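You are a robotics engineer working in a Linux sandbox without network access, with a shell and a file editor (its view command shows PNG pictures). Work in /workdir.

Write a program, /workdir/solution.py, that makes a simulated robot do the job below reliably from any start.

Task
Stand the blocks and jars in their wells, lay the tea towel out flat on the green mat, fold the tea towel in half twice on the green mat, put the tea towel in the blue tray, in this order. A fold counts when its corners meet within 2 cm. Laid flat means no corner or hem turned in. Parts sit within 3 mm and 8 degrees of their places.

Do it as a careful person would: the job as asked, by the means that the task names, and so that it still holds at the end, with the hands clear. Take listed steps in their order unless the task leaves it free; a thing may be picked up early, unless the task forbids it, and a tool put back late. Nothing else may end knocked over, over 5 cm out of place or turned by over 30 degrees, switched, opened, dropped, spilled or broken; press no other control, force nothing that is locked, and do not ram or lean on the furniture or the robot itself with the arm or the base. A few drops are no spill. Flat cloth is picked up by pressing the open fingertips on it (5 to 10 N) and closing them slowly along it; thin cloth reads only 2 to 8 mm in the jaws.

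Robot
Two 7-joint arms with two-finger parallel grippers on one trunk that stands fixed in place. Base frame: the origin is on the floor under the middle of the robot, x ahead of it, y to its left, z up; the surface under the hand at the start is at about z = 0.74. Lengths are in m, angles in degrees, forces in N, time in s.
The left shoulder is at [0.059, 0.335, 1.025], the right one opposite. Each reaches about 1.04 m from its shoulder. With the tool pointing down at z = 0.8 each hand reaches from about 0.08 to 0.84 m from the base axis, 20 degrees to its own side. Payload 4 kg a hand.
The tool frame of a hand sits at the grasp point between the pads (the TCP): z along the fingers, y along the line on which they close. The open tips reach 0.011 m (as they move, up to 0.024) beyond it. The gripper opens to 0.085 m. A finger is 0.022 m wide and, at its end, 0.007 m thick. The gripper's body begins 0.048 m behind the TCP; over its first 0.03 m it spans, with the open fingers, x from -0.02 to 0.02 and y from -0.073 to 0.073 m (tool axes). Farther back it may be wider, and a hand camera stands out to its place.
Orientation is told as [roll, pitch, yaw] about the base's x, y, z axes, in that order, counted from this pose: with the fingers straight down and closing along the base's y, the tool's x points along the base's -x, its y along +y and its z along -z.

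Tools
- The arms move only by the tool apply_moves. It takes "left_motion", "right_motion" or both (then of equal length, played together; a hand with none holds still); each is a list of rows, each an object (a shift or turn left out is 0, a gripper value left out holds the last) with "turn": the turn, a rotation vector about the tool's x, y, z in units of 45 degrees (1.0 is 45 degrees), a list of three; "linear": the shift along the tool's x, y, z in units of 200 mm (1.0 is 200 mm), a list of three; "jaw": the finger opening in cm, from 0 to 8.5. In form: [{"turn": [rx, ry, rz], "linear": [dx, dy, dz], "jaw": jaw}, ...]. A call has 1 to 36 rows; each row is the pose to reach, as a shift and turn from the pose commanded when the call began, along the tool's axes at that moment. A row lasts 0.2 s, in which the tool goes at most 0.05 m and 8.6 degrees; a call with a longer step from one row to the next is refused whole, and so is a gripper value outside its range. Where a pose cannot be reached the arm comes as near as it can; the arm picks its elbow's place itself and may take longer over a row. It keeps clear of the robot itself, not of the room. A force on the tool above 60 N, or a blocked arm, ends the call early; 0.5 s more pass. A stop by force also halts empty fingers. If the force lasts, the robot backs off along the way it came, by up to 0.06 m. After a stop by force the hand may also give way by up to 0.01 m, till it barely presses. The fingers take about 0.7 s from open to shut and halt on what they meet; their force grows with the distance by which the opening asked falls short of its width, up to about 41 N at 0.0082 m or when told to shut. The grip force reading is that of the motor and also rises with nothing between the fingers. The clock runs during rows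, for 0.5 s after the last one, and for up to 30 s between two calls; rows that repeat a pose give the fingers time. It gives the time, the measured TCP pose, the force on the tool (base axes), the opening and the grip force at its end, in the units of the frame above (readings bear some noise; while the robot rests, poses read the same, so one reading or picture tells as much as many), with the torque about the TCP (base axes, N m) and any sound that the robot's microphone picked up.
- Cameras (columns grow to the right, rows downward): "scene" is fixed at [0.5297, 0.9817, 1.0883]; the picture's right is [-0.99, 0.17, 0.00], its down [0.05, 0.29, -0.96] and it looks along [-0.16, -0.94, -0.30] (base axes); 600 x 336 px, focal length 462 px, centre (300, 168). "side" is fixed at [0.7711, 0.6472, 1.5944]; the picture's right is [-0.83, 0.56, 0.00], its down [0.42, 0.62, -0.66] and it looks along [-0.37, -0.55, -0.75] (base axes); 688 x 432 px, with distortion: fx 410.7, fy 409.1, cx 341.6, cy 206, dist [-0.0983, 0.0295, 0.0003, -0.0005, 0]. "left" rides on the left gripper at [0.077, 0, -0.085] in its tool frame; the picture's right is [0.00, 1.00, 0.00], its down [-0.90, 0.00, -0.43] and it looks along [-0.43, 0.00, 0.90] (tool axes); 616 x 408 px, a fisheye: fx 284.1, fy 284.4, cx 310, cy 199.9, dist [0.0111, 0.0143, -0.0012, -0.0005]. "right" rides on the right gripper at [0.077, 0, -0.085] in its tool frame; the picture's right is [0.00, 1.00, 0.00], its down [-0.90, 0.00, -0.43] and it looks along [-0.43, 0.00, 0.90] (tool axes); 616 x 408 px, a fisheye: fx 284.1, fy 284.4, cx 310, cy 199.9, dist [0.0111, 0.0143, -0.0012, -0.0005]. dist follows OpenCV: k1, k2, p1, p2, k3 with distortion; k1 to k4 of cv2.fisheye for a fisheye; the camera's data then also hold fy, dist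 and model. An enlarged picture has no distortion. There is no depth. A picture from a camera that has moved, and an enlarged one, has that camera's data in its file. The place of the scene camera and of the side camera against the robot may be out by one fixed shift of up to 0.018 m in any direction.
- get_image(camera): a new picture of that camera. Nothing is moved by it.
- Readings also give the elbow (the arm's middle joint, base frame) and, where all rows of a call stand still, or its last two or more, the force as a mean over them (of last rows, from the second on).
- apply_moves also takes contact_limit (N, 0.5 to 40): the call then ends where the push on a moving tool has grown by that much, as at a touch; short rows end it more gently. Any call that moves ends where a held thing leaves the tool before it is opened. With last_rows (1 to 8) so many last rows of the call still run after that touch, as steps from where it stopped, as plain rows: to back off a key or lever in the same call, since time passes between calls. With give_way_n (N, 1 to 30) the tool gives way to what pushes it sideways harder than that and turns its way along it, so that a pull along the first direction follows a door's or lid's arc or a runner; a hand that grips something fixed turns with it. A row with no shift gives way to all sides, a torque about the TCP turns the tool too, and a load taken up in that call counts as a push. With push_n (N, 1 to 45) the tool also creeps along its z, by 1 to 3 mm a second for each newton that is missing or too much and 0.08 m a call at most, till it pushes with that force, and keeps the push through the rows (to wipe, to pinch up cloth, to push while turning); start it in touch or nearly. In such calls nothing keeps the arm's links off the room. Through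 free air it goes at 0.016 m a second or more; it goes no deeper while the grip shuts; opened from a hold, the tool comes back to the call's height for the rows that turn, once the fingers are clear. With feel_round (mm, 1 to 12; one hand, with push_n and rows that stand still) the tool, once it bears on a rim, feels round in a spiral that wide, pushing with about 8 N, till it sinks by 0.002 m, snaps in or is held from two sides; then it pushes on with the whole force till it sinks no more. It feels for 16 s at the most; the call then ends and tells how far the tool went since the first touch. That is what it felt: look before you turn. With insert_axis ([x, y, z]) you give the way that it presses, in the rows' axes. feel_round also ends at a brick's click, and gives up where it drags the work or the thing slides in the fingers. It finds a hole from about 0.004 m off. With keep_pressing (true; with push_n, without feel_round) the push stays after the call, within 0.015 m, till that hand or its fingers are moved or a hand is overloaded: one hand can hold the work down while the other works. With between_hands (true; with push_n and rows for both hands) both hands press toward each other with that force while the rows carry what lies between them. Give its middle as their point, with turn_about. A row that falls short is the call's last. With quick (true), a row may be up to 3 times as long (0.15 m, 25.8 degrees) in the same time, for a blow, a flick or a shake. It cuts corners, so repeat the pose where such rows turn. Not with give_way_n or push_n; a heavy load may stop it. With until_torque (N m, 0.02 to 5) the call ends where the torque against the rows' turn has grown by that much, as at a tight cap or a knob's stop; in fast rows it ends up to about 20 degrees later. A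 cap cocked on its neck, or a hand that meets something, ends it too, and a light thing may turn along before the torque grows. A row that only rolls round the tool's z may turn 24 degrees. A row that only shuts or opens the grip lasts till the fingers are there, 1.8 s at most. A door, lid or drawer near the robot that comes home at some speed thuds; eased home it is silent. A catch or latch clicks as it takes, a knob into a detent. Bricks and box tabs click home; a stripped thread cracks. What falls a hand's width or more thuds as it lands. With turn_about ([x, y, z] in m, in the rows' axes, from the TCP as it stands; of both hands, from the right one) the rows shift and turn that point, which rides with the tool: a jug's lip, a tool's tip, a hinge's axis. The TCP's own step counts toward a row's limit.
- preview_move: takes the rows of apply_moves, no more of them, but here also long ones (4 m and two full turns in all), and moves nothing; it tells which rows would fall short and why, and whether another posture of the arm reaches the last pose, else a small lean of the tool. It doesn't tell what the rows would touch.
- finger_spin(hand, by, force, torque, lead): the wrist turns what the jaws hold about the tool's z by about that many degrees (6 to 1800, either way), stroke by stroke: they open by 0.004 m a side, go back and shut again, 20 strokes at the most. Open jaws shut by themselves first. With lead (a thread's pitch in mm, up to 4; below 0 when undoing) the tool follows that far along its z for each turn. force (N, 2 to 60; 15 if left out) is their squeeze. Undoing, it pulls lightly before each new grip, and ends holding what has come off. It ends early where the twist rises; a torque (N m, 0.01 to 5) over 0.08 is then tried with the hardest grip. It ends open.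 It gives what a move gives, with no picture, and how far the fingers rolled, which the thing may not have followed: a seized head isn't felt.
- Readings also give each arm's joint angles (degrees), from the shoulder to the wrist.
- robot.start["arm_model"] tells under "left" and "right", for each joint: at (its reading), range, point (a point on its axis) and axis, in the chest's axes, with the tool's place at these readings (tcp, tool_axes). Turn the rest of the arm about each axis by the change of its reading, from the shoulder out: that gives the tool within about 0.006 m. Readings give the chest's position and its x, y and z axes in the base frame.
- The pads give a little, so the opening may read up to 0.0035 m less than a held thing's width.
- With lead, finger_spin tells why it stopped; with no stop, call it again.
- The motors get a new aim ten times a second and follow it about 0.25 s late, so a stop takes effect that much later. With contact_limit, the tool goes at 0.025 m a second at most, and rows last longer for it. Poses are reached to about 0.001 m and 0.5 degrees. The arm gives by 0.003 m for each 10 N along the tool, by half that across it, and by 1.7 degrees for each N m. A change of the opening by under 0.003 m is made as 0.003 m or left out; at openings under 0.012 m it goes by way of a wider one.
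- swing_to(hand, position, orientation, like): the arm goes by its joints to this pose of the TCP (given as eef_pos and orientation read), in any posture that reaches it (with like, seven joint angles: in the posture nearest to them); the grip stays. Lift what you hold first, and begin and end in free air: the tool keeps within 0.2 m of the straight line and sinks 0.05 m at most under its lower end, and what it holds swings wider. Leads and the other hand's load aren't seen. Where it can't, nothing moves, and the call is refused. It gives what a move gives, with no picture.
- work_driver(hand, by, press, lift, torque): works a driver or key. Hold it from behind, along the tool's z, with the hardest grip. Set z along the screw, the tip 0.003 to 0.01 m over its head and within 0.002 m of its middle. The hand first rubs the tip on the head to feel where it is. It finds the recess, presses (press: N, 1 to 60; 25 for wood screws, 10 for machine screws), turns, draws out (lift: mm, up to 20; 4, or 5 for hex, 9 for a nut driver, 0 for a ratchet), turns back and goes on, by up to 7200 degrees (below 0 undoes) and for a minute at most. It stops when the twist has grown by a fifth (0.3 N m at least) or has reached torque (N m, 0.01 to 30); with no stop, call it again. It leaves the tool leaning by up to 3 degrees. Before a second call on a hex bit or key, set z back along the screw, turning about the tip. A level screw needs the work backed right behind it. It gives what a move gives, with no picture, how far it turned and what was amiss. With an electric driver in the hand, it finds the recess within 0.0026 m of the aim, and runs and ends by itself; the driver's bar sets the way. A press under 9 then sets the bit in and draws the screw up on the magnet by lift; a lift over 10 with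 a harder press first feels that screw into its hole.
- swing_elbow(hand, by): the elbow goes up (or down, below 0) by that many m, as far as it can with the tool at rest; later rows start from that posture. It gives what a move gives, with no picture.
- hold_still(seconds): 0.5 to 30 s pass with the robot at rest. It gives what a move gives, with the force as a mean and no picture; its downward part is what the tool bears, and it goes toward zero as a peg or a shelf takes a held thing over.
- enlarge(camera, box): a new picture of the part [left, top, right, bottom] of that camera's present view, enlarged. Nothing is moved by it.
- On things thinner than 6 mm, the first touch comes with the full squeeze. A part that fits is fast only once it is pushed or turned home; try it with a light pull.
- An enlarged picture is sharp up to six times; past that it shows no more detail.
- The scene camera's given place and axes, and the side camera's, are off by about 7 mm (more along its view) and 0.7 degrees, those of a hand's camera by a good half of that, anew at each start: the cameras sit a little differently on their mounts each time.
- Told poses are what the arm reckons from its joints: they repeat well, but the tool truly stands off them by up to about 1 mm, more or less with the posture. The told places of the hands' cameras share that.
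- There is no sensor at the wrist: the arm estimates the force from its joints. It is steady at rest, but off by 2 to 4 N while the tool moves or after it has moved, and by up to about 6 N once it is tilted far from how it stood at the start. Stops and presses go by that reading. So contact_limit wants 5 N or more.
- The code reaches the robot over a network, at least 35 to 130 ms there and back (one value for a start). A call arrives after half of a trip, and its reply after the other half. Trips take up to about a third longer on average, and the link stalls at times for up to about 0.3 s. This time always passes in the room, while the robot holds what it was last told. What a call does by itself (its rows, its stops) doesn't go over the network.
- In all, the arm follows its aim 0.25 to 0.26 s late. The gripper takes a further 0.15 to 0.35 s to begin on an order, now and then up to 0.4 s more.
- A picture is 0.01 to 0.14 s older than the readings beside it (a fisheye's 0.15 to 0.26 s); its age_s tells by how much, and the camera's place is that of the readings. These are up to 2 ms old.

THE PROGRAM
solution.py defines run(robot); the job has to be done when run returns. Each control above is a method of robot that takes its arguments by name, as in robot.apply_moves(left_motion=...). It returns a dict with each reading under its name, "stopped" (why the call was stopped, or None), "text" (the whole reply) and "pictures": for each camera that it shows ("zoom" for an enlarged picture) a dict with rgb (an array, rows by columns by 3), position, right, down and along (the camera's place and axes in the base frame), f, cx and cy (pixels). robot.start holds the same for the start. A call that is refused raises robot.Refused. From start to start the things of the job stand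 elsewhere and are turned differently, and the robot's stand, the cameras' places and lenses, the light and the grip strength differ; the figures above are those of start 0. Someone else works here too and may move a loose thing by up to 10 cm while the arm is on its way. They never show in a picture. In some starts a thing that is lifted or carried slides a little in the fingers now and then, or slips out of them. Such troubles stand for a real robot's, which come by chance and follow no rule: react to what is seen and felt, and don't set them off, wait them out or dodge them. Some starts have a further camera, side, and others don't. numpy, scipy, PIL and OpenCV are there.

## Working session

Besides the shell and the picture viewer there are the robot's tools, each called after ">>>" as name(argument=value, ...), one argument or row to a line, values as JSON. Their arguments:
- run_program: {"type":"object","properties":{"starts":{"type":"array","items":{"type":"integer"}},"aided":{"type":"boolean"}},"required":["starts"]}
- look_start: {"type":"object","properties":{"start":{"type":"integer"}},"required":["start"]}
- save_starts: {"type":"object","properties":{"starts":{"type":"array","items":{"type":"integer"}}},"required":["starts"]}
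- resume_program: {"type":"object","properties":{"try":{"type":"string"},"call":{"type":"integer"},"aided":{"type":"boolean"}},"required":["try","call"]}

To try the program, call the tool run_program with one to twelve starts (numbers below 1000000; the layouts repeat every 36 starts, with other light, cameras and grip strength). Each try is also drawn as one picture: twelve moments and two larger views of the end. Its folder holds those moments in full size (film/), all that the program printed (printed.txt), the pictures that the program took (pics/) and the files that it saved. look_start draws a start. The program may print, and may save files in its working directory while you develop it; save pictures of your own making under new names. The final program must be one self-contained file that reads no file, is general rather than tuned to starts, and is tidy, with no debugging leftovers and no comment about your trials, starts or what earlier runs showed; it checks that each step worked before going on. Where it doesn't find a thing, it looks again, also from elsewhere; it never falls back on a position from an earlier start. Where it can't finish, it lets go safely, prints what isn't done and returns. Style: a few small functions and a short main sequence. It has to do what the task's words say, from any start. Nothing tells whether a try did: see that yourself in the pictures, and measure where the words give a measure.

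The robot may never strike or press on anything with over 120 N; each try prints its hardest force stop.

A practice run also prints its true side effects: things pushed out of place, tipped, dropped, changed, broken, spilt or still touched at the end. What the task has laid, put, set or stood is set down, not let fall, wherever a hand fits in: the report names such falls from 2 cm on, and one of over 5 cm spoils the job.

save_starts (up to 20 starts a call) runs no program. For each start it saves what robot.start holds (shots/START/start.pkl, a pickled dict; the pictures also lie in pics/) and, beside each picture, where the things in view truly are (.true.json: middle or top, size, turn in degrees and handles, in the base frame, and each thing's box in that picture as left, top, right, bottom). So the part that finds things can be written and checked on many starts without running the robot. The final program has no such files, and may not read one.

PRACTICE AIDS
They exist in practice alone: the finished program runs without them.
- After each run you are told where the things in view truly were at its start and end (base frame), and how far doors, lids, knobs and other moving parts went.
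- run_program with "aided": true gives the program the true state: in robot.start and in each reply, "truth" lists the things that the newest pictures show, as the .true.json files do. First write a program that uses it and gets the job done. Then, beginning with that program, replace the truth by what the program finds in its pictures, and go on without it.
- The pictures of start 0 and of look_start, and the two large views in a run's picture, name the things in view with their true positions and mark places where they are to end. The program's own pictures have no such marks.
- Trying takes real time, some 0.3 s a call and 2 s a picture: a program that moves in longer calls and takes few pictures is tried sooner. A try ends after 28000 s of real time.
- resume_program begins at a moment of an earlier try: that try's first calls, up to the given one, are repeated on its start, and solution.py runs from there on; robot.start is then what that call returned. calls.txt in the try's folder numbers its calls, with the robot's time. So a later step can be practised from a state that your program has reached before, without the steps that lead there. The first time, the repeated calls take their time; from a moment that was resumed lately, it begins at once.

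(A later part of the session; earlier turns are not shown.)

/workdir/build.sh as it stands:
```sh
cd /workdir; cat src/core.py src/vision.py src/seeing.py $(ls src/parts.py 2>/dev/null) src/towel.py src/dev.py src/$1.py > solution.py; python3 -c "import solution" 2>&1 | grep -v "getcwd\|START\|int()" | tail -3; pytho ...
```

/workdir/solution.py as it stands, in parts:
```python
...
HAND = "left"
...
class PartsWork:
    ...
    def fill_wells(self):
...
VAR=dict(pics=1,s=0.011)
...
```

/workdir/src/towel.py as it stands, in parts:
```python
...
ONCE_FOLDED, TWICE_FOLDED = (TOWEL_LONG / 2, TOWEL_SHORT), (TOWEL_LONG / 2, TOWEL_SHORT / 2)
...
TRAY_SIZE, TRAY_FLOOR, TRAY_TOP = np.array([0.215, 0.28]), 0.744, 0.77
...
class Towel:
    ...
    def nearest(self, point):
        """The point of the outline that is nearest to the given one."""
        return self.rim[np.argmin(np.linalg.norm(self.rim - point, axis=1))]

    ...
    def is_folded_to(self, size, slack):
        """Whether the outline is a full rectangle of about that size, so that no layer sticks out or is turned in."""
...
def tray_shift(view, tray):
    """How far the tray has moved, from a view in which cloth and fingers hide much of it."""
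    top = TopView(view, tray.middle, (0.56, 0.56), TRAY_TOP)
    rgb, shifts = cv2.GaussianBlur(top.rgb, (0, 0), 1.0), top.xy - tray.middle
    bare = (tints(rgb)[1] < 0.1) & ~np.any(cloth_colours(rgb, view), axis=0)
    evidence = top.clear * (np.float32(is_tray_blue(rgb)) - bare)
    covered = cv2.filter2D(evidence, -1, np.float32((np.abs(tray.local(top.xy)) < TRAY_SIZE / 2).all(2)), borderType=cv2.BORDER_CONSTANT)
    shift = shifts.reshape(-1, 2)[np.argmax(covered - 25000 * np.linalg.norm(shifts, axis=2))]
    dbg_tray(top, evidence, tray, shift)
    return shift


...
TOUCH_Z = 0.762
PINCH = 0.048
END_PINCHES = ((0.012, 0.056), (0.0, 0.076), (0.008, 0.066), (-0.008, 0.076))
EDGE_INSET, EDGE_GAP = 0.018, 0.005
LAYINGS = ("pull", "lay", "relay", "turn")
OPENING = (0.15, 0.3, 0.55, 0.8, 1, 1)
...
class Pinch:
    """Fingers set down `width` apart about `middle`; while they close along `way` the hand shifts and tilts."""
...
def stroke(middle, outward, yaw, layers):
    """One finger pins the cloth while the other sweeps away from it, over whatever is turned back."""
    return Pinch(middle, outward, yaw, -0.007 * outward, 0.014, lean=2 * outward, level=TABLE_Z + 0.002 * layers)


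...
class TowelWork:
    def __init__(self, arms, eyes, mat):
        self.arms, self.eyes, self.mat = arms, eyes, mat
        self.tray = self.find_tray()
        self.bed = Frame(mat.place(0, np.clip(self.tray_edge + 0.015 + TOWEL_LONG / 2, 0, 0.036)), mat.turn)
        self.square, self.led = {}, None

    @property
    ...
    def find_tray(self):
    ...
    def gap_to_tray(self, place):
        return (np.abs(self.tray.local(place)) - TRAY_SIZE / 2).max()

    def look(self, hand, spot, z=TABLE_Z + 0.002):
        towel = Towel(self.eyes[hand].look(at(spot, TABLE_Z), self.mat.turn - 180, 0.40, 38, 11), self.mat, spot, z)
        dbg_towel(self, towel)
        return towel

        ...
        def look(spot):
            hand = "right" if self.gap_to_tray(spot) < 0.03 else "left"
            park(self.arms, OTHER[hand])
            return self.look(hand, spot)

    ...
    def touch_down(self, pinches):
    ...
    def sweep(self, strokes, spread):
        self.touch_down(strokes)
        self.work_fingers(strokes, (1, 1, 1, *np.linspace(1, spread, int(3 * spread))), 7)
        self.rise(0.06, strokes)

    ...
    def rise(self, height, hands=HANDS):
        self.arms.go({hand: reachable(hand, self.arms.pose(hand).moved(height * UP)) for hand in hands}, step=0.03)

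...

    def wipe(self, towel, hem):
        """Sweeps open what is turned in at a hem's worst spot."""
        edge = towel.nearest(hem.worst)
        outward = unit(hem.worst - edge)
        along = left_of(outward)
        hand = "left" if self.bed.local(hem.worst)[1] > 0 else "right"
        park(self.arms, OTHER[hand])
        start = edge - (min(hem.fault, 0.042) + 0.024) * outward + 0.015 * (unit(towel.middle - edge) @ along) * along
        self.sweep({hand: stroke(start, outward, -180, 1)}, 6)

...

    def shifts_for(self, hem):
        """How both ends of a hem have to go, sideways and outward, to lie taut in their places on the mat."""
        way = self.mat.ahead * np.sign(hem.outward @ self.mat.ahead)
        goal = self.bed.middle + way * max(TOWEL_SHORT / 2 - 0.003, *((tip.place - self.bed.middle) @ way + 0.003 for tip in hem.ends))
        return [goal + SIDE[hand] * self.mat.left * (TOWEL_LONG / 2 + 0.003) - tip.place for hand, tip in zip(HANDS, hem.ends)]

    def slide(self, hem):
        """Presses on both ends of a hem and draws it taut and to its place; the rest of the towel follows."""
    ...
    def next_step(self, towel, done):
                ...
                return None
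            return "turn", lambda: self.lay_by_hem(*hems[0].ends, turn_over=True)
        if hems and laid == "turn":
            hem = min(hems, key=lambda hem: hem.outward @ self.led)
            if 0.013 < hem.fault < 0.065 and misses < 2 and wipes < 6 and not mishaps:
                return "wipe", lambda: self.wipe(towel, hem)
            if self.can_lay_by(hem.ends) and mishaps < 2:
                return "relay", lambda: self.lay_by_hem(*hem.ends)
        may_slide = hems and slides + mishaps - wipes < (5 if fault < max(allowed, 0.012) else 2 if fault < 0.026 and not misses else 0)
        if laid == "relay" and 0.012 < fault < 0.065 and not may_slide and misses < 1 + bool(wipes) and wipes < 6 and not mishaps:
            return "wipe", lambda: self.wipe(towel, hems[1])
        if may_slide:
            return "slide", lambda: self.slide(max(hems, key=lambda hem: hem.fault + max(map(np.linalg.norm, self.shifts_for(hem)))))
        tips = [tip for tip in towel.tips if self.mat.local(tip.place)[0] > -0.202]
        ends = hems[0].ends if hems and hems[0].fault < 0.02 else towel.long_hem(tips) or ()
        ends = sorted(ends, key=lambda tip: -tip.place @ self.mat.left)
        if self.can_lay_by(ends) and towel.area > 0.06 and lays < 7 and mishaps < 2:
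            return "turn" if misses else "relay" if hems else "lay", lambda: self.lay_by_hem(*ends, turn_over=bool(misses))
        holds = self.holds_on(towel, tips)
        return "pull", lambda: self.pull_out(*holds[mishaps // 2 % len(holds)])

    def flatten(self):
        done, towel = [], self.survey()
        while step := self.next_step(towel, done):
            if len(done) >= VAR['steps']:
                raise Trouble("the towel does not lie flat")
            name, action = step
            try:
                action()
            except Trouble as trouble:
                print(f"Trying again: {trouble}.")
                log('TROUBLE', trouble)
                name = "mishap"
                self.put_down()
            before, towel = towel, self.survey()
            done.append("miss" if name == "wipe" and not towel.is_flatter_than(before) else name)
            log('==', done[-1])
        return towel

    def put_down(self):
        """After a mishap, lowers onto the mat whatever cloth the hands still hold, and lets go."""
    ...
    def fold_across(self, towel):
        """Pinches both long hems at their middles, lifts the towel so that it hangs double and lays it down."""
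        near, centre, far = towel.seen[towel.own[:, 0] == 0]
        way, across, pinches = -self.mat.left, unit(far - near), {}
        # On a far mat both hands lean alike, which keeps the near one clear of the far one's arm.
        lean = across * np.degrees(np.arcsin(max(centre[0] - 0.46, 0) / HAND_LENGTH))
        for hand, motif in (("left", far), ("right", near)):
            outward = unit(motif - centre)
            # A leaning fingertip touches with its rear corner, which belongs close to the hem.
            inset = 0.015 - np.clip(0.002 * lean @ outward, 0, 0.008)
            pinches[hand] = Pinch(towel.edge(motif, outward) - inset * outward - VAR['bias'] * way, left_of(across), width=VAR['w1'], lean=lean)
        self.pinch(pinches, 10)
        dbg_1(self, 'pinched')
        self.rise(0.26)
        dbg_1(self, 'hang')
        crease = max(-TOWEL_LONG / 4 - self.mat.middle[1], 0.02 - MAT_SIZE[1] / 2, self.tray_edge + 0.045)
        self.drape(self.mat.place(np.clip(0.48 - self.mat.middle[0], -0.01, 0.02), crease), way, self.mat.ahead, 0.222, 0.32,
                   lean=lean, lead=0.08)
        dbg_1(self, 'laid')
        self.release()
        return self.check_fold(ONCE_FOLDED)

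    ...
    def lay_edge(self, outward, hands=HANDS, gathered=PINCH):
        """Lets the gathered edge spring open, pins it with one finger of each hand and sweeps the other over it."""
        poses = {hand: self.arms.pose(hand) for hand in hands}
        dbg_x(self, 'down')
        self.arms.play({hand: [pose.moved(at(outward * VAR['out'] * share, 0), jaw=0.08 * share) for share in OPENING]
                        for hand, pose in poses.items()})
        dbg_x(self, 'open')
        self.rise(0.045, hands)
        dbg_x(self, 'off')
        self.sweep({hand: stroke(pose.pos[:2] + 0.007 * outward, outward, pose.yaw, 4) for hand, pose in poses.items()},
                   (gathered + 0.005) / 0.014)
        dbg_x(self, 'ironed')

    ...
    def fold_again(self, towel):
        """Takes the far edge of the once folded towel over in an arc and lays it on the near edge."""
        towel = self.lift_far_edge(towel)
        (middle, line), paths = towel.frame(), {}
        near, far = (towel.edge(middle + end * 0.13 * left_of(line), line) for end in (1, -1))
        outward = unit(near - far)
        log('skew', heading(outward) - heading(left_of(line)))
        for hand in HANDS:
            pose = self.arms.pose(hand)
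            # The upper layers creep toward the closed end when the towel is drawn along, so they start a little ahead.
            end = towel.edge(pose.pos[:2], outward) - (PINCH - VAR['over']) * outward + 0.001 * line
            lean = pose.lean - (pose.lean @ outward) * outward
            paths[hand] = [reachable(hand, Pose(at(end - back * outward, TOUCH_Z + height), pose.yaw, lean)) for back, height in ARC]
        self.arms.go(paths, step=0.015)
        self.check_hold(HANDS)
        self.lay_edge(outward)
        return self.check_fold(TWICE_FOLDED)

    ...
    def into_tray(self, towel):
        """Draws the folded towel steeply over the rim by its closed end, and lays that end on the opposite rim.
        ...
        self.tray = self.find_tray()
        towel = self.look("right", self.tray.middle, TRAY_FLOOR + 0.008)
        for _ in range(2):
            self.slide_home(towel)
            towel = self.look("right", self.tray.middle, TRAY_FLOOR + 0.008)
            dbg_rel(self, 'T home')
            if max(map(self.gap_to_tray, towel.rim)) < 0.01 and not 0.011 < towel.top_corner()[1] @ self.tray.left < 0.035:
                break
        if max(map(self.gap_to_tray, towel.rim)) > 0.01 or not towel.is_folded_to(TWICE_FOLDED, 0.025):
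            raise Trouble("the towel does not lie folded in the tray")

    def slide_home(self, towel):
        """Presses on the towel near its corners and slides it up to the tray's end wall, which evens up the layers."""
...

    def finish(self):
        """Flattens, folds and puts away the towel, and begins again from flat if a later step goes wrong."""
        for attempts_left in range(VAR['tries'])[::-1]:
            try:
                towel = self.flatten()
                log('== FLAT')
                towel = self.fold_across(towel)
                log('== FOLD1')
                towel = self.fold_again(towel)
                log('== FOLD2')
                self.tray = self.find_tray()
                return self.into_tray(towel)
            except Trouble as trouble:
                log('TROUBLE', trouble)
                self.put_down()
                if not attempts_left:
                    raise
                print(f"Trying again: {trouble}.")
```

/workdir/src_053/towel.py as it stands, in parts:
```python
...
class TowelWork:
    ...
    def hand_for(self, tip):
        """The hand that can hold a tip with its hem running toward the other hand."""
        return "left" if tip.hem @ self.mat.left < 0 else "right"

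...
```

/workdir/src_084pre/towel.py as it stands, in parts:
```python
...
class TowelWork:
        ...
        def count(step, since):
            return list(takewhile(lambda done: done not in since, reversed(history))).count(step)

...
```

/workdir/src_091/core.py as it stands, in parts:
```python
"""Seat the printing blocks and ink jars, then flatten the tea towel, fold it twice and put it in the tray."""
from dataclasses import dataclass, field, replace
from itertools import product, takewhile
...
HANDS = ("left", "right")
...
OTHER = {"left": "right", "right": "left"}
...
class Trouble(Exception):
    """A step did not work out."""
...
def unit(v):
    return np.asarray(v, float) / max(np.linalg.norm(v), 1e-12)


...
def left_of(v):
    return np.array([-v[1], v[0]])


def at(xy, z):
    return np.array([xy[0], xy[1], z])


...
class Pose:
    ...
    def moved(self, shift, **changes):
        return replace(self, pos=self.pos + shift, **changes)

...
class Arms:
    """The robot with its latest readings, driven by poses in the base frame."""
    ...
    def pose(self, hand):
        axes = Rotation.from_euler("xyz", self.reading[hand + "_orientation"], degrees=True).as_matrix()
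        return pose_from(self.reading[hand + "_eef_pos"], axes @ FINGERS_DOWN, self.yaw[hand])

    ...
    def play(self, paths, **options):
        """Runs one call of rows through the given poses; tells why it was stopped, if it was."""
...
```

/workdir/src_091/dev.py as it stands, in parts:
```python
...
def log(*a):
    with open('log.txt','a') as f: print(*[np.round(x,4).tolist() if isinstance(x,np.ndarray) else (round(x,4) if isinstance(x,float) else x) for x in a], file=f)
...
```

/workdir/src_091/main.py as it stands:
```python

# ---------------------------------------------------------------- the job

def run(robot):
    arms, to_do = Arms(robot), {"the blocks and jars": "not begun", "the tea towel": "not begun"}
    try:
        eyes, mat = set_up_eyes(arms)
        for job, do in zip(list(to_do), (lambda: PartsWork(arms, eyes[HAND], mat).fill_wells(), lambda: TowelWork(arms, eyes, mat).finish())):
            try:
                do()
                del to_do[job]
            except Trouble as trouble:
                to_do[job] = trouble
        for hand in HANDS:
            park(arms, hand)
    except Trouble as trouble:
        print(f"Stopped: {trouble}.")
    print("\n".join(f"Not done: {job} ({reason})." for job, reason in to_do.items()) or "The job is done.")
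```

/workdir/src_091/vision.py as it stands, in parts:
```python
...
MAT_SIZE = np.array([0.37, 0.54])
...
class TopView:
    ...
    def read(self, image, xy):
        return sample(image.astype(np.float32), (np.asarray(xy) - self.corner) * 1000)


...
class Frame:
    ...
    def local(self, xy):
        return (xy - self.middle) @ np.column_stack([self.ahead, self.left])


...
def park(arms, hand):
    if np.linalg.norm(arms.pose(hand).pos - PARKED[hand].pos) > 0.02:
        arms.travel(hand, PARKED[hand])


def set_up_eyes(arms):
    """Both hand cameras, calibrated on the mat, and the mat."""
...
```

```bash
cd /workdir; for r in $(ls -d runs/0[5-8]*_start* | sed 's/_start.*//' | sort | uniq -c | awk '$1>=10{print $2}'); do echo -n "$r: "; for d in ${r}_start*; do echo -n "$(grep -c '^#' $d/log.txt 2>/dev/null)/$(grep -c '^== \(pull\|lay\|relay\|turn\|slide\|wipe\|miss\|mishap\)' $d/log.txt)$(grep -q '== PARTS' $d/log.txt && echo P) "; done; python3 - <<E
import glob,os
f=glob.glob('${r}_start*/log.txt'); p=glob.glob('${r}_start*/*.jpg') or f
print(' minutes',round((max(map(os.path.getmtime,f))-min(map(os.path.getmtime,p)))/60))
E
done; head -c 1500 runs/087_start251/calls.txt; sed -n 195,257p src/vision.py
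```

```text
runs/065: 351/3P 413/5P 518/5P 646/16P 422/3P 359/2P 422/4P 479/9P 457/7P 364/2P 464/6P 454/3P  minutes 46
runs/073: 890/23P 684/10P 412/5P 629/12P 458/4P 795/13P 574/16P 446/5P 439/5P 717/7P 839/22P 760/19P  minutes 78
runs/083: 283/14P 341/13P 190/2P 230/3P 301/14P 120/2P 295/11P 317/14P 215/4P 217/4P 175/2P 313/10P  minutes 25
runs/084: 193/3P 194/3P 284/14P 197/3P 277/7P 214/3P 256/7P 202/3P 517/20P 163/4P 213/4P 183/2P  minutes 43
runs/085: 227/5P 209/3P 236/4P 238/11P 193/3P 263/9P 367/11P 193/3P 249/11P 218/4P 369/11P 260/11P  minutes 40
runs/086: 250/2P 277/5P 290/3P 244/2P 281/5P 239/2P 326/2P 173/7P 242/2P 232/7P 239/2P 165/7P  minutes 29
runs/087: 257/3P 221/7P 257/5P 185/2P 263/5P 208/2P 178/7P 207/2P 216/7P 209/2P 192/7P 300/7P  minutes 23
1 6.8 s swing_to
2 13.2 s swing_to
3 13.2 s enlarge
4 14.6 s swing_to
5 14.6 s enlarge
6 19.2 s swing_to
7 19.2 s enlarge
8 22.2 s swing_to
9 23.1 s apply_moves
10 23.2 s enlarge
11 28.5 s swing_to
12 29.2 s apply_moves
13 29.3 s enlarge
14 34.5 s swing_to
15 35.3 s apply_moves
16 35.3 s enlarge
17 37.2 s swing_to
18 37.3 s enlarge
19 51.5 s swing_to
20 51.6 s enlarge
21 58.8 s swing_to
22 62.5 s swing_to
23 62.6 s enlarge
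24 63.9 s swing_to
25 63.9 s enlarge
26 69.2 s swing_to
27 69.2 s enlarge
28 72.4 s swing_to
29 74.4 s swing_to
30 74.5 s enlarge
31 76.6 s swing_to
32 80.7 s swing_to
33 80.7 s enlarge
34 85.0 s swing_to
35 91.1 s swing_to
36 92.1 s apply_moves
37 93.0 s apply_moves
38 94.2 s apply_moves
39 96.9 s apply_moves
40 98.2 s apply_moves
41 102.2 s apply_moves
42 103.8 s hold_still
43 108.3 s apply_moves
44 111.8 s swing_to
45 111.8 s enlarge
46 114.3 s swing_to
47 115.3 s apply_moves
48 116.2 s apply_moves
49 117.4 s apply_moves
50 121.1 s apply_moves
51 122.5 s apply_moves
52 125.5 s apply_moves
53 129.1 s apply_moves
54 129.8 s apply_moves
55 135.4 s apply_moves
56 136.8 s apply_moves
57 137.8 s apply_moves
58 138.7 s apply_moves
59 141.3 s swing_to
60 142.6 s apply_moves
61 142.6 s enlarge
62 145.1 s swing_to
63 146.5 s apply_moves
64 147.5 s apply_moves
65 148.6 s apply_moves
66 151.4 s apply_moves
67 152.6 s apply_moves
68 156.4 s apply_moves
69 159.1 s apply_moves
70 159.8 s apply_moves
71 166.5 s apply_moves
72 169.6 s apply_moves
73 170.6 s apply_moves
7    def picture(self, target, half_angle):
        """An enlarged view round a point, from where the hand is."""
        tool = self.arms.pose(self.hand)
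        ray = self.axes.T @ (tool.axes.T @ (target - tool.pos) - self.place)
        pixel = [self.lens["cx"], self.lens["cy"]] + self.lens["f"] * np.arccos(unit(ray)[2]) * unit(ray[:2])
        size, reach = np.array(self.lens["rgb"].shape[1::-1]), self.lens["f"] * np.radians(half_angle)
        box = [*np.clip(pixel - reach, 0, size - 40), *np.clip(pixel + reach, 40, size)]
        picture = self.arms.robot.enlarge(camera=self.hand, box=[int(side) for side in box])["pictures"]["zoom"]
        return View(picture, self.mount, self.gain, hand_boxes(tool, self.arms.width(self.hand))[:4])

    def look(self, target, yaw, distance, half_angle, slant=12.0):
        """Brings the camera to that distance from a point, `slant` degrees off the vertical, and takes a view."""
        lens = target + distance * at(-direction(yaw) * np.sin(np.radians(slant)), np.cos(np.radians(slant)))
        pose = Pose(lens, easy_yaw(self.hand, lens, yaw, 360), jaw=WIDE)
        self.arms.travel(self.hand, reachable(self.hand, pose.moved(-pose.axes @ self.place)))
        return self.picture(target, half_angle)

    def find_mat(self, spots):
        """Looks at one spot after another till the whole mat shows, and balances the colours on it."""
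        spots = [np.array(spot) for spot in spots]
        for _ in range(6):
            view = self.look(at(spots.pop(0), TABLE_Z), -180, 0.42, 42)
            patch = green_patch(view)
            if patch.sum() > 2000:
                rim = view.on_level(outline(patch), TABLE_Z)[:, :2]
                middle, size, angle = cv2.minAreaRect(np.float32(rim * 1000))
                if np.abs(np.sort(size) / 1000 - MAT_SIZE).max() < 0.04:
                    self.gain = MAT_COLOUR / np.median(view.rgb[patch], axis=0)
                    return Frame(np.array(middle) / 1000, wrap(angle, 90))
                spots.insert(0, np.array(middle) / 1000)
            if not spots:
                break
        raise Trouble("the green mat was not found")

    def calibrate(self, mat, doubt, stations):
        """Learns how the camera truly sits from views of the mat; returns the mat as they show it."""
        views = [self.look(at(mat.place(ahead, left), TABLE_Z), yaw, distance, 38, 18)
                 for ahead, left, yaw, distance in stations]
        self.mount, mat = fit_mount(views, mat, doubt)
        return mat


PARKED = {"left": Pose(np.array([0.45, 0.55, 0.97]), -180.0), "right": Pose(np.array([0.45, -0.40, 0.97]), -180.0)}
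STATIONS = {"left": ((0, 0, -180, 0.40), (0, -0.08, -270, 0.36), (0.13, 0.22, -270, 0.25), (0.13, 0.22, -180, 0.25),
                     (0.13, 0.22, -90, 0.25), (0, 0.08, -90, 0.36), (0.05, 0.1, 0, 0.38)),
            "right": ((0, -0.04, -180, 0.38), (0, -0.1, -90, 0.34))}


def park(arms, hand):
    if np.linalg.norm(arms.pose(hand).pos - PARKED[hand].pos) > 0.02:
        arms.travel(hand, PARKED[hand])


def set_up_eyes(arms):
    """Both hand cameras, calibrated on the mat, and the mat."""
    eyes = {hand: Eye(arms, hand) for hand in HANDS}
    park(arms, "right")
    mat = eyes["left"].calibrate(eyes["left"].find_mat([(0.5, 0.1), (0.45, 0.4), (0.45, -0.15)]), 0.02, STATIONS["left"])
    park(arms, "left")
    eyes["right"].find_mat([mat.middle, mat.place(0, -0.1)])
    eyes["right"].calibrate(mat, 0.00002, STATIONS["right"])
    park(arms, "right")
    return eyes, mat
```

```bash
cd /workdir; cp -r src src_093; python3 - <<'E'
import re
def sub(s,a,b):
    assert s.count(a)==1,(s.count(a),a); return s.replace(a,b)
def strip(s):
    out=[]
    for l in s.split('\n'):
        t=l.strip()
        if t.startswith(('log(','dbg_','was = ')): continue
        out.append(l)
    return '\n'.join(out)
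for f in ('vision','parts'):
    s=strip(open(f'src/{f}.py').read()); open(f'src/{f}.py','w').write(s)
s=strip(open('src/towel.py').read())
s=sub(s,"""    shift = shifts.reshape(-1, 2)[np.argmax(covered - 25000 * np.linalg.norm(shifts, axis=2))]
    return shift
""","""    return shifts.reshape(-1, 2)[np.argmax(covered - 25000 * np.linalg.norm(shifts, axis=2))]
""")
s=sub(s,"VAR['bias']","0.0005"); s=sub(s,"VAR['w1']","0.043"); s=sub(s,"VAR['out']","0.036"); s=sub(s,"VAR['over']","0.004")
s=sub(s,'LAYINGS = ("pull", "lay", "relay", "turn")','LAYINGS = ("pull", "lay", "relay", "turn", "roll")\nMOST_STEPS, MOST_ATTEMPTS = 24, 2')
# wipe and roll
a=s.index("    def wipe(self, towel, hem):"); b=s.index("    def shifts_for(self, hem):")
s=s[:a]+'''    def hand_for(self, place):
        """The hand on whose side a place lies; the other one gets out of the way."""
        hand = "left" if self.bed.local(place)[1] > 0 else "right"
        park(self.arms, OTHER[hand])
        return hand

    def wipe(self, towel, hem):
        """Sweeps open what is turned in at a hem's worst spot, stopping short of the tray and of the board."""
        def has_room(spread):
            end = start + (STROKE * spread + 0.008) * outward
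            return self.mat.local(end)[1] < MAT_SIZE[1] / 2 + 0.002 and self.gap_to_tray(end) > 0

        edge = towel.nearest(hem.worst)
        outward = unit(hem.worst - edge)
        along = left_of(outward)
        start = edge - (min(hem.fault, 0.042) + 0.024) * outward + 0.015 * (unit(towel.middle - edge) @ along) * along
        self.sweep({self.hand_for(hem.worst): stroke(start, outward, -180, 1)}, max(filter(has_room, np.linspace(2, 6, 17)), default=2))

    def roll_out(self, towel, hem):
        """Presses well inside a side that is turned under and draws the cloth inward, so that the side rolls out."""
        outward = self.mat.left * np.sign((hem.worst - towel.middle) @ self.mat.left)
        hand = self.hand_for(hem.worst)
        self.touch_down({hand: Pinch(towel.edge(towel.middle, outward) - 0.1 * outward, self.mat.ahead, width=0.08)})
        shifts = (0, 0, 0, *np.linspace(0, 0.08, 14))
        self.arms.play({hand: [self.arms.pose(hand).moved(at(-outward * shift, 0)) for shift in shifts]}, push_n=5)
        self.rise(0.06, [hand])

'''+s[b:]
s=sub(s,"return Pinch(middle, outward, yaw, -0.007 * outward, 0.014, lean","return Pinch(middle, outward, yaw, -STROKE / 2 * outward, STROKE, lean")
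s=sub(s,"(gathered + 0.005) / 0.014)","(gathered + 0.005) / STROKE)")
s=sub(s,"PINCH = 0.048\n","PINCH, STROKE = 0.048, 0.014\n")
s=sub(s,"""        may_slide = hems and slides + mishaps - wipes < (5 if fault < max(allowed, 0.012) else 2 if fault < 0.026 and not misses else 0)
        if laid == "relay" and 0.012 < fault < 0.065 and not may_slide and misses < 1 + bool(wipes) and wipes < 6 and not mishaps:
            return "wipe", lambda: self.wipe(towel, hems[1])
        if may_slide:
            return "slide", lambda: self.slide(max(hems, key=lambda hem: hem.fault + max(map(np.linalg.norm, self.shifts_for(hem)))))
""","""        if hems and slides + mishaps - wipes < (5 if fault < max(allowed, 0.012) else 1 if fault < 0.026 and not misses else 0):
            return "slide", lambda: self.slide(max(hems, key=lambda hem: hem.fault + max(map(np.linalg.norm, self.shifts_for(hem)))))
        is_curled = bool(hems) and hems[0].fault > 0.018 and abs(sum(self.bed.local(hem.worst)[1] for hem in hems)) > 0.32
        if 0.012 < fault < (0.065 if laid == "relay" or is_curled else 0.026) and not mishaps:
            if misses < 1 + bool(wipes) and wipes < 6:
                return "wipe", lambda: self.wipe(towel, hems[1])
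            if is_curled and laid != "roll":
                return "roll", lambda: self.roll_out(towel, hems[1])
""")
s=sub(s,"""        self.square, self.led = {}, None
""","""        self.square, self.led, self.steps_left = {}, None, MOST_STEPS
""")
s=sub(s,"""            if len(done) >= VAR['steps']:
                raise Trouble("the towel does not lie flat")
            name, action = step
""","""            if not self.steps_left:
                raise Trouble("the towel does not lie flat")
            name, action = step
            self.steps_left -= 1
            print(f"Flattening the towel: {name}.")
""")
s=sub(s,"""        self.tray = self.find_tray()
        towel = self.look("right", self.tray.middle, TRAY_FLOOR + 0.008)
        for _ in range(2):""","""        with suppress(Trouble):
            self.tray = self.find_tray()
        towel = self.look("right", self.tray.middle, TRAY_FLOOR + 0.008)
        for _ in range(2):""")
s=sub(s,"towel.is_folded_to(TWICE_FOLDED, 0.025)","towel.is_folded_to(TWICE_FOLDED, 0.032)")
s=sub(s,"""            raise Trouble("the towel does not lie folded in the tray")
""","""            raise Trouble("the towel does not lie folded in the tray")
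        return towel
""")
a=s.index("    def finish(self):")
s=s[:a]+'''    def finish(self):
        """Flattens, folds and puts away the towel, and begins again from flat if a later step goes wrong."""
        for attempt in range(1, MOST_ATTEMPTS + 1):
            try:
                towel = self.fold_again(self.fold_across(self.flatten()))
                self.tray = self.find_tray()
                return self.into_tray(towel)
            except Trouble as trouble:
                self.put_down()
                if attempt == MOST_ATTEMPTS or not self.steps_left:
                    raise
                print(f"Trying again: {trouble}.")
'''
open('src/towel.py','w').write(s)
c=open('src/core.py').read()
c=sub(c,"from dataclasses","from contextlib import suppress\nfrom dataclasses"); open('src/core.py','w').write(c)
open('src/main.py','w').write('''

# ---------------------------------------------------------------- the job

def run(robot):
    arms, to_do = Arms(robot), ["seating the blocks and jars", "folding the towel and putting it in the tray"]
    try:
        eyes, mat = set_up_eyes(arms)
        PartsWork(arms, eyes[HAND], mat).fill_wells()
        to_do.pop(0)
        towel = TowelWork(arms, eyes, mat).finish()
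        print("The job is done." if towel.is_folded_to(TWICE_FOLDED, 0.022) else "Not sure that the towel's corners meet within 2 cm.")
    except Trouble as trouble:
        print(f"Not done: {' and '.join(to_do)}, since {trouble}.")
    for hand in HANDS:
        with suppress(Trouble):
            park(arms, hand)
''')
E
cat > bf.sh <<'E'
cd /workdir; cat src/{core,vision,seeing,parts,towel,main}.py > solution.py; python3 /tmp/names.py solution.py
E
bash bf.sh; grep -n "VAR\|dbg\|log(" solution.py; python3 -c "import solution"; wc solution.py; awk 'length>130' solution.py | wc -l; sed -n 1,195p src/vision.py
```

```text
undefined {}
unused ['force', '_']
self? []
273:    level = np.log((rgb + 2.0) / (MAT_COLOUR + 2.0))
309:        level = np.log(cv2.GaussianBlur(self.rgb, (0, 0), 1.0) + 8.0)
  1956  11868 102009 solution.py
18


# ---------------------------------------------------------------- pictures

MAT_SIZE = np.array([0.37, 0.54])
MAT_COLOUR = np.array([95.0, 140.0, 116.0])
EDGE_FLOOR = 0.035


def sample(image, pixels):
    """The image's values at pixel positions (any shape, the last axis being column and row); 0 outside."""
    flat = np.asarray(pixels, np.float32).reshape(-1, 2)
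    padded = np.concatenate([flat, np.zeros((1024 - len(flat) % 1024, 2), np.float32)]).reshape(-1, 1024, 2)
    values = cv2.remap(image, padded, None, cv2.INTER_LINEAR)
    return values.reshape((-1,) + image.shape[2:])[:len(flat)].reshape(np.shape(pixels)[:-1] + image.shape[2:])


def softened(errors, scale):
    """Errors for a least-squares fit in which those far over `scale` count for little."""
    return np.sign(errors) * scale * np.sqrt(np.log1p((errors / scale) ** 2))


def tints(rgb):
    """Red and blue against green, on a log scale and counted from the mat's colour."""
    level = np.log((rgb + 2.0) / (MAT_COLOUR + 2.0))
    return level[..., 0] - level[..., 1], level[..., 2] - level[..., 1]


def largest(mask):
    labels, count = ndimage.label(mask)
    return labels == 1 + np.argmax(np.bincount(labels.ravel())[1:]) if count else mask


def opened(mask, size):
    disc = cv2.getStructuringElement(cv2.MORPH_ELLIPSE, (size, size))
    return cv2.morphologyEx(mask.astype(np.uint8), cv2.MORPH_OPEN, disc) > 0


def outline(mask):
    contours, _ = cv2.findContours(mask.astype(np.uint8), cv2.RETR_EXTERNAL, cv2.CHAIN_APPROX_NONE)
    return max(contours, key=len)[:, 0].astype(float)


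def doubled(vectors):
    """Vectors with twice their angle and the square of their length, so that opposite ones agree."""
    x, y = np.moveaxis(vectors, -1, 0)
    return np.stack([x * x - y * y, 2 * x * y], -1)


class View:
    """An enlarged picture and its camera, corrected for how that truly sits on the hand."""

    def __init__(self, picture, mount=np.zeros(6), gain=np.ones(3), fingers=()):
        self.picture, self.gain = picture, np.float32(gain)
        self.rgb = picture["rgb"].astype(np.float32) * self.gain
        self.focus, self.middle = picture["f"], np.array([picture["cx"], picture["cy"]]) - 0.5
        self.remount(mount)
        self.clear = np.pad(np.ones(np.array(self.rgb.shape[:2]) - 8, np.float32), 4)
        for corners in fingers:
            self.hide(corners)
        level = np.log(cv2.GaussianBlur(self.rgb, (0, 0), 1.0) + 8.0)
        self.slopes = np.dstack(np.gradient(level, axis=(1, 0)))
        self.fields = {}

    def hide(self, points):
        """Marks what lies behind the points' hull as not to be seen."""
        cv2.fillConvexPoly(self.clear, cv2.convexHull(np.int32(self.project(points).clip(-5000, 5000))), 0.0)

    def edges(self, blur):
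        """The picture's edges as doubled normals, all of about the same strength, spread over some pixels."""
        if blur not in self.fields:
            slopes = np.stack([self.slopes[..., :3], self.slopes[..., 3:]], -1)
            power = (slopes ** 2).sum((2, 3))
            field = doubled(slopes).sum(2) / (EDGE_FLOOR ** 2 + 0.5 * (power + cv2.dilate(power, np.ones((3, 3)))))[..., None]
            self.fields[blur] = cv2.GaussianBlur(field, (0, 0), blur) * np.hypot(1, blur / 1.5)
        return self.fields[blur]

    def rings(self, radius):
        """For each pixel, how much of a circle of that radius round it is an edge."""
        span = np.arange(-int(radius) - 3, int(radius) + 4)
        edges = self.edges(round(max(radius / 4, 3)) / 2)
        offsets = np.dstack(np.meshgrid(span, span))
        distance = np.linalg.norm(offsets, axis=2, keepdims=True) + 1e-6
        ring = np.exp(-(distance - radius) ** 2)
        kernel = np.float32(doubled(offsets / distance) * ring / ring.sum())
        return sum(cv2.filter2D(edges[..., k], -1, kernel[..., k]) for k in (0, 1))

    def pixels_at(self, points):
        """Pixels to the metre at the points' distance."""
        return self.focus / np.maximum((points - self.origin) @ self.axes[:, 2], 0.02)

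    def remount(self, mount):
        told = np.column_stack([self.picture[key] for key in ("right", "down", "along")])
        self.axes, self.origin = told @ turn(mount[:3]), self.picture["position"] + told @ mount[3:]

    def project(self, points):
        local = (points - self.origin) @ self.axes
        return local[..., :2] / np.maximum(local[..., 2:], 1e-3) * self.focus + self.middle

    def on_level(self, pixels, z):
        """Where the rays through the pixels meet the level z."""
        rays = np.insert((pixels - self.middle) / self.focus, 2, 1.0, axis=-1) @ self.axes.T
        return self.origin + rays * (z - self.origin[2]) / np.minimum(rays[..., 2:], -1e-3)


def green_patch(view):
    """The mat's pixels in a picture that is not yet colour-balanced."""
    red, green, blue = np.moveaxis(cv2.GaussianBlur(view.rgb, (0, 0), 1.5), -1, 0)
    return largest(opened((green > 1.15 * red) & (green > 1.04 * blue) & (green > 35), 5))


def mat_border(view):
    """Pixel positions, to a fraction, where the mat borders on the bare table."""
    smooth = cv2.GaussianBlur(view.rgb, (0, 0), 1.0)
    redness = smooth[..., 0] - 0.96 * smooth[..., 1]
    slope = np.dstack(np.gradient(redness)[::-1])
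    points = outline(largest(opened(redness < 0, 5) & (tints(smooth)[1] < 0.2)))[::3]
    for _ in range(2):
        rise = sample(slope, points)
        points = points - np.clip(rise * (sample(redness, points) / (1 + (rise ** 2).sum(1)))[:, None], -1, 1)
    beyond = sample(smooth, points + 4 * rise / (1e-3 + np.linalg.norm(rise, axis=1, keepdims=True)))
    red, blue = tints(beyond)
    return points[(np.abs(red - 0.56) < 0.12) & (blue < 0) & (beyond[:, 1] > 80)]


def fit_mount(views, mat, doubt):
    """The camera's offset on its hand, and the mat's place within `doubt`, that make all views agree on the mat."""
    borders = [mat_border(view) for view in views]
    guess = np.array([0.0] * 6 + [*mat.middle, mat.turn])
    leeway = np.array([0.008] * 3 + [0.005] * 3 + [doubt, doubt, 200 * doubt])

    def gaps(values):
        for view, border in zip(views, borders):
            view.remount(values[:6])
            local = (view.on_level(border, TABLE_Z) - at(values[6:8], 0)) @ about_z(values[8])
            yield (np.abs(local[:, :2]) - MAT_SIZE / 2).max(1)

    def misfit(values, scale):
        return np.concatenate([softened(gap, scale) / 0.004 for gap in gaps(values)] + [(values - guess) / leeway])

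    values = guess
    for scale in (0.01, 0.002, 0.001):
        values = least_squares(misfit, values, args=(scale,), x_scale=leeway).x
    return values[:6], Frame(values[6:8], values[8])


class TopView:
    """A picture laid out on a level: one pixel to the millimetre, columns along x and rows along y."""

    def __init__(self, view, middle, size, z=TABLE_Z + 0.002):
        self.corner = np.asarray(middle)[:2] - np.asarray(size) / 2
        columns, rows = (np.arange(int(side * 1000)) for side in size)
        self.xy = self.place(np.dstack(np.meshgrid(columns, rows)))
        pixels = view.project(np.insert(self.xy, 2, z, axis=2))
        self.rgb, self.clear = sample(view.rgb, pixels), sample(view.clear, pixels) > 0.5

    def place(self, pixels):
        return self.corner + np.asarray(pixels) / 1000

    def read(self, image, xy):
        return sample(image.astype(np.float32), (np.asarray(xy) - self.corner) * 1000)


@dataclass
class Frame:
    """The middle of something that lies on the table, and how it is turned."""
    middle: np.ndarray
    turn: float = 0.0

    @property
    def ahead(self):
        return direction(self.turn)

    @property
    def left(self):
        return direction(self.turn + 90)

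    def place(self, ahead=0.0, left=0.0):
        return self.middle + ahead * self.ahead + left * self.left

    def local(self, xy):
        return (xy - self.middle) @ np.column_stack([self.ahead, self.left])


class Eye:
    """The camera on a hand."""

    def __init__(self, arms, hand):
        self.arms, self.hand, self.mount, self.gain = arms, hand, np.zeros(6), np.ones(3)
        self.lens, tool = arms.robot.start["pictures"][hand], arms.pose(hand)
        self.place = tool.axes.T @ (self.lens["position"] - tool.pos)
        self.axes = tool.axes.T @ np.column_stack([self.lens[key] for key in ("right", "down", "along")])

    def picture(self, target, half_angle):
        """An enlarged view round a point, from where the hand is."""
```

```bash
cd /workdir; a=$(grep -n "def next_step" solution.py | cut -d: -f1); sed -n "$a,\$p" solution.py
```

```text
    def next_step(self, towel, done):
        """Names what the towel needs next to lie flat on the mat, with the action for it; None if it lies so."""
        hems = sorted(towel.hems, key=lambda hem: hem.fault)
        fault = hems[1].fault if hems else np.inf
        laid = next((step for step in reversed(done) if step in LAYINGS), None)
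        slides, wipes, misses = (count_since(done, LAYINGS, step) for step in ("slide", "wipe", "miss"))
        mishaps, lays = count_since(done, ("slide", *LAYINGS), "mishap"), count_since(done, ["pull"], *LAYINGS)
        allowed = 0.013 if done.count("turn") > 4 else 0.012 if slides > 2 else 0.009
        if fault < allowed and len(towel.seen) == len(PRINT) and all(map(self.is_on_bed, hems)):
            # Sheared this way, the lower layer of the first fold juts out by about what it loses round the second.
            if towel.shear() < 0.007 or done.count("turn") > 2 or mishaps:
                return None
            return "turn", lambda: self.lay_by_hem(*hems[0].ends, turn_over=True)
        if hems and laid == "turn":
            hem = min(hems, key=lambda hem: hem.outward @ self.led)
            if 0.013 < hem.fault < 0.065 and misses < 2 and wipes < 6 and not mishaps:
                return "wipe", lambda: self.wipe(towel, hem)
            if self.can_lay_by(hem.ends) and mishaps < 2:
                return "relay", lambda: self.lay_by_hem(*hem.ends)
        if hems and slides + mishaps - wipes < (5 if fault < max(allowed, 0.012) else 1 if fault < 0.026 and not misses else 0):
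            return "slide", lambda: self.slide(max(hems, key=lambda hem: hem.fault + max(map(np.linalg.norm, self.shifts_for(hem)))))
        is_curled = bool(hems) and hems[0].fault > 0.018 and abs(sum(self.bed.local(hem.worst)[1] for hem in hems)) > 0.32
        if 0.012 < fault < (0.065 if laid == "relay" or is_curled else 0.026) and not mishaps:
            if misses < 1 + bool(wipes) and wipes < 6:
                return "wipe", lambda: self.wipe(towel, hems[1])
            if is_curled and laid != "roll":
                return "roll", lambda: self.roll_out(towel, hems[1])
        tips = [tip for tip in towel.tips if self.mat.local(tip.place)[0] > -0.202]
        ends = hems[0].ends if hems and hems[0].fault < 0.02 else towel.long_hem(tips) or ()
        ends = sorted(ends, key=lambda tip: -tip.place @ self.mat.left)
        if self.can_lay_by(ends) and towel.area > 0.06 and lays < 7 and mishaps < 2:
            return "turn" if misses else "relay" if hems else "lay", lambda: self.lay_by_hem(*ends, turn_over=bool(misses))
        holds = self.holds_on(towel, tips)
        return "pull", lambda: self.pull_out(*holds[mishaps // 2 % len(holds)])

    def flatten(self):
        done, towel = [], self.survey()
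        while step := self.next_step(towel, done):
            if not self.steps_left:
                raise Trouble("the towel does not lie flat")
            name, action = step
            self.steps_left -= 1
            print(f"Flattening the towel: {name}.")
            try:
                action()
            except Trouble as trouble:
                print(f"Trying again: {trouble}.")
                name = "mishap"
                self.put_down()
            before, towel = towel, self.survey()
            done.append("miss" if name == "wipe" and not towel.is_flatter_than(before) else name)
        return towel

    def put_down(self):
        """After a mishap, lowers onto the mat whatever cloth the hands still hold, and lets go."""
        poses = {hand: self.arms.pose(hand) for hand in HANDS if 0.0009 < self.arms.width(hand) < 0.015}
        for hand in HANDS:
            if hand not in poses:
                self.arms.set_jaws({hand: 0.035})
                park(self.arms, hand)
        middle = np.mean([pose.pos for pose in poses.values()] or [np.zeros(3)], axis=0)
        if middle[2] > TOUCH_Z + 0.03:
            path = at(self.bed.place(-0.04), max(middle[2], 0.95)), at(self.bed.place(0.08), TOUCH_Z + 0.015)
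            self.arms.move({hand: [reachable(hand, Pose(point + at(pose.pos - middle, 0), pose.yaw)) for point in path]
                            for hand, pose in poses.items()}, step=0.025)
        if poses:
            self.release(poses)

    def check_fold(self, size):
        towel = self.survey()
        if not towel.is_folded_to(size, 0.024 if size == ONCE_FOLDED else 0.03):
            raise Trouble("the corners of a fold do not meet")
        return towel

    def fold_across(self, towel):
        """Pinches both long hems at their middles, lifts the towel so that it hangs double and lays it down."""
        near, centre, far = towel.seen[towel.own[:, 0] == 0]
        way, across, pinches = -self.mat.left, unit(far - near), {}
        # On a far mat both hands lean alike, which keeps the near one clear of the far one's arm.
        lean = across * np.degrees(np.arcsin(max(centre[0] - 0.46, 0) / HAND_LENGTH))
        for hand, motif in (("left", far), ("right", near)):
            outward = unit(motif - centre)
            # A leaning fingertip touches with its rear corner, which belongs close to the hem.
            inset = 0.015 - np.clip(0.002 * lean @ outward, 0, 0.008)
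            pinches[hand] = Pinch(towel.edge(motif, outward) - inset * outward - 0.0005 * way, left_of(across), width=0.043, lean=lean)
        self.pinch(pinches, 10)
        self.rise(0.26)
        crease = max(-TOWEL_LONG / 4 - self.mat.middle[1], 0.02 - MAT_SIZE[1] / 2, self.tray_edge + 0.045)
        self.drape(self.mat.place(np.clip(0.48 - self.mat.middle[0], -0.01, 0.02), crease), way, self.mat.ahead, 0.222, 0.32,
                   lean=lean, lead=0.08)
        self.release()
        return self.check_fold(ONCE_FOLDED)

    def shift(self, by):
        self.arms.go({hand: reachable(hand, self.arms.pose(hand).moved(by)) for hand in HANDS}, step=0.012)

    def is_left_behind(self, hand, outward):
        """Whether cloth still lies on the mat where the fingers have just peeled an edge up."""
        below = self.arms.pose(hand).pos[:2]
        spots = [at(below + out * outward + SIDE[hand] * aside * self.mat.left, TABLE_Z)
                 for out, aside in product(np.linspace(0.038, 0.056, 7), np.linspace(-0.026, 0.004, 11))]
        view = self.eyes[hand].picture(spots[0], 20)
        pixels = view.project(np.array(spots))
        colours = sample(cv2.GaussianBlur(view.rgb, (0, 0), 1.5), pixels[sample(view.clear, pixels) > 0.5])
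        return np.any(cloth_colours(colours, view), axis=0).sum() > 0.3 * max(len(colours), 10)

    def lay_edge(self, outward, hands=HANDS, gathered=PINCH):
        """Lets the gathered edge spring open, pins it with one finger of each hand and sweeps the other over it."""
        poses = {hand: self.arms.pose(hand) for hand in hands}
        self.arms.play({hand: [pose.moved(at(outward * 0.036 * share, 0), jaw=0.08 * share) for share in OPENING]
                        for hand, pose in poses.items()})
        self.rise(0.045, hands)
        self.sweep({hand: stroke(pose.pos[:2] + 0.007 * outward, outward, pose.yaw, 4) for hand, pose in poses.items()},
                   (gathered + 0.005) / STROKE)

    def lift_far_edge(self, towel):
        """Peels up both layers of the far edge, and tries again if one stays behind; gives the towel as it lay."""
        for attempt in range(5):
            pinches = pinches_on_far_edge(towel)
            outward = -pinches["right"].way
            self.pinch(pinches, 13)
            self.shift(at(-0.035 * outward, 0.05))
            is_loose = attempt < 2 and self.arms.width("left") > pinches["left"].thickest
            if not any([self.is_left_behind(hand, outward) for hand in HANDS]) and not is_loose:
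                return towel
            self.shift(at(0.04 * outward, -0.034))
            self.lay_edge(outward)
            towel = self.check_fold(ONCE_FOLDED)
        raise Trouble("the layers of the towel could not be picked up together")

    def fold_again(self, towel):
        """Takes the far edge of the once folded towel over in an arc and lays it on the near edge."""
        towel = self.lift_far_edge(towel)
        (middle, line), paths = towel.frame(), {}
        near, far = (towel.edge(middle + end * 0.13 * left_of(line), line) for end in (1, -1))
        outward = unit(near - far)
        for hand in HANDS:
            pose = self.arms.pose(hand)
            # The upper layers creep toward the closed end when the towel is drawn along, so they start a little ahead.
            end = towel.edge(pose.pos[:2], outward) - (PINCH - 0.004) * outward + 0.001 * line
            lean = pose.lean - (pose.lean @ outward) * outward
            paths[hand] = [reachable(hand, Pose(at(end - back * outward, TOUCH_Z + height), pose.yaw, lean)) for back, height in ARC]
        self.arms.go(paths, step=0.015)
        self.check_hold(HANDS)
        self.lay_edge(outward)
        return self.check_fold(TWICE_FOLDED)

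    def take_closed_end(self, towel):
        """Pinches all four layers at the closed end, anew if the grip is too thick; gives the towel's line and the pinch."""
        park(self.arms, "left")
        for aside, width in END_PINCHES:
            middle, line = towel.frame()
            pinch = edge_pinch(towel.edge(middle + aside * left_of(line), -line), line, -180, width, 0.0094)
            self.pinch({"right": pinch}, int(width / 0.0037))
            if self.arms.width("right") < 0.0098 or (aside, width) == END_PINCHES[-1]:
                return line, aside, width
            self.rise(0.015, ["right"])
            self.lay_edge(-line, ["right"], width)
            towel = self.look("right", middle)

    def along_tray(self, stations, aside, yaw):
        """Takes the right hand through stations along the tray, each with its height and the lean of the fingers."""
        self.arms.go({"right": [reachable("right", Pose(at(self.tray.place(-aside, left), TOUCH_Z + height), yaw, -self.tray.left * lean))
                                for left, height, lean in stations]}, step=0.012)
        self.check_hold(["right"])

    def into_tray(self, towel):
        """Draws the folded towel steeply over the rim by its closed end, and lays that end on the opposite rim.

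        The hand leans with the rising cloth; otherwise the bend in the jaws would open and draw the top layer back."""
        line, aside, width = self.take_closed_end(towel)
        self.rise(0.04, ["right"])
        here = self.arms.pose("right")
        yaw, start = here.yaw + wrap(heading(self.tray.left) - heading(line)), self.tray.local(here.pos[:2])[1]
        self.along_tray(((start - 0.04, 0.085, 12), (0.135, 0.125, 27)), aside / 2, yaw)
        shift = tray_shift(self.eyes["right"].picture(self.arms.pose("right").pos, 60), self.tray)
        if np.linalg.norm(shift) > 0.012:
            self.tray = Frame(self.tray.middle + shift, self.tray.turn)
        self.along_tray(((0.135, 0.125, 27), (0.10, 0.15, 35), (0.01, 0.15, 40)), aside / 2, yaw)
        self.along_tray(((width - 0.136, 0.11, 35), (width - 0.186, 0.075, 20), (width - 0.196, 0.05, 5)), aside / 2, yaw)
        self.arms.play({"right": [self.arms.pose("right").moved(at(-0.012 * share * self.tray.left, 0), jaw=0.08 * share)
                                  for share in OPENING]})
        self.rise(0.05, ["right"])
        with suppress(Trouble):
            self.tray = self.find_tray()
        towel = self.look("right", self.tray.middle, TRAY_FLOOR + 0.008)
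        for _ in range(2):
            self.slide_home(towel)
            towel = self.look("right", self.tray.middle, TRAY_FLOOR + 0.008)
            if max(map(self.gap_to_tray, towel.rim)) < 0.01 and not 0.011 < towel.top_corner()[1] @ self.tray.left < 0.035:
                break
        if max(map(self.gap_to_tray, towel.rim)) > 0.01 or not towel.is_folded_to(TWICE_FOLDED, 0.032):
            raise Trouble("the towel does not lie folded in the tray")
        return towel

    def slide_home(self, towel):
        """Presses on the towel near its corners and slides it up to the tray's end wall, which evens up the layers."""
        near, far = (towel.rim[np.argmax(towel.rim @ (self.tray.left + end * self.tray.ahead))] for end in (-1, 1))
        across, behind = unit(far - near), towel.top_corner()[1] @ self.tray.left
        press = Pinch((near + far) / 2 - 0.07 * left_of(across), across, width=0.07)
        self.touch_down({"right": press})
        here, end = self.arms.pose("right"), 0.132 + (min(behind, 0.02) if 0.008 < behind < 0.035 else -0.01)
        goal = here.moved(at(self.tray.place(0, end - 0.07) - press.middle, 0), yaw=here.yaw + wrap(self.tray.turn - heading(across)))
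        self.arms.play({"right": [here.toward(goal, share) for share in (0, 0, *np.linspace(0, 1, 24))]}, push_n=4)
        self.rise(0.06, ["right"])

    def finish(self):
        """Flattens, folds and puts away the towel, and begins again from flat if a later step goes wrong."""
        for attempt in range(1, MOST_ATTEMPTS + 1):
            try:
                towel = self.fold_again(self.fold_across(self.flatten()))
                self.tray = self.find_tray()
                return self.into_tray(towel)
            except Trouble as trouble:
                self.put_down()
                if attempt == MOST_ATTEMPTS or not self.steps_left:
                    raise
                print(f"Trying again: {trouble}.")


# ---------------------------------------------------------------- the job

def run(robot):
    arms, to_do = Arms(robot), ["seating the blocks and jars", "folding the towel and putting it in the tray"]
    try:
        eyes, mat = set_up_eyes(arms)
        PartsWork(arms, eyes[HAND], mat).fill_wells()
        to_do.pop(0)
        towel = TowelWork(arms, eyes, mat).finish()
        print("The job is done." if towel.is_folded_to(TWICE_FOLDED, 0.022) else "Not sure that the towel's corners meet within 2 cm.")
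    except Trouble as trouble:
        print(f"Not done: {' and '.join(to_do)}, since {trouble}.")
    for hand in HANDS:
        with suppress(Trouble):
            park(arms, hand)
```

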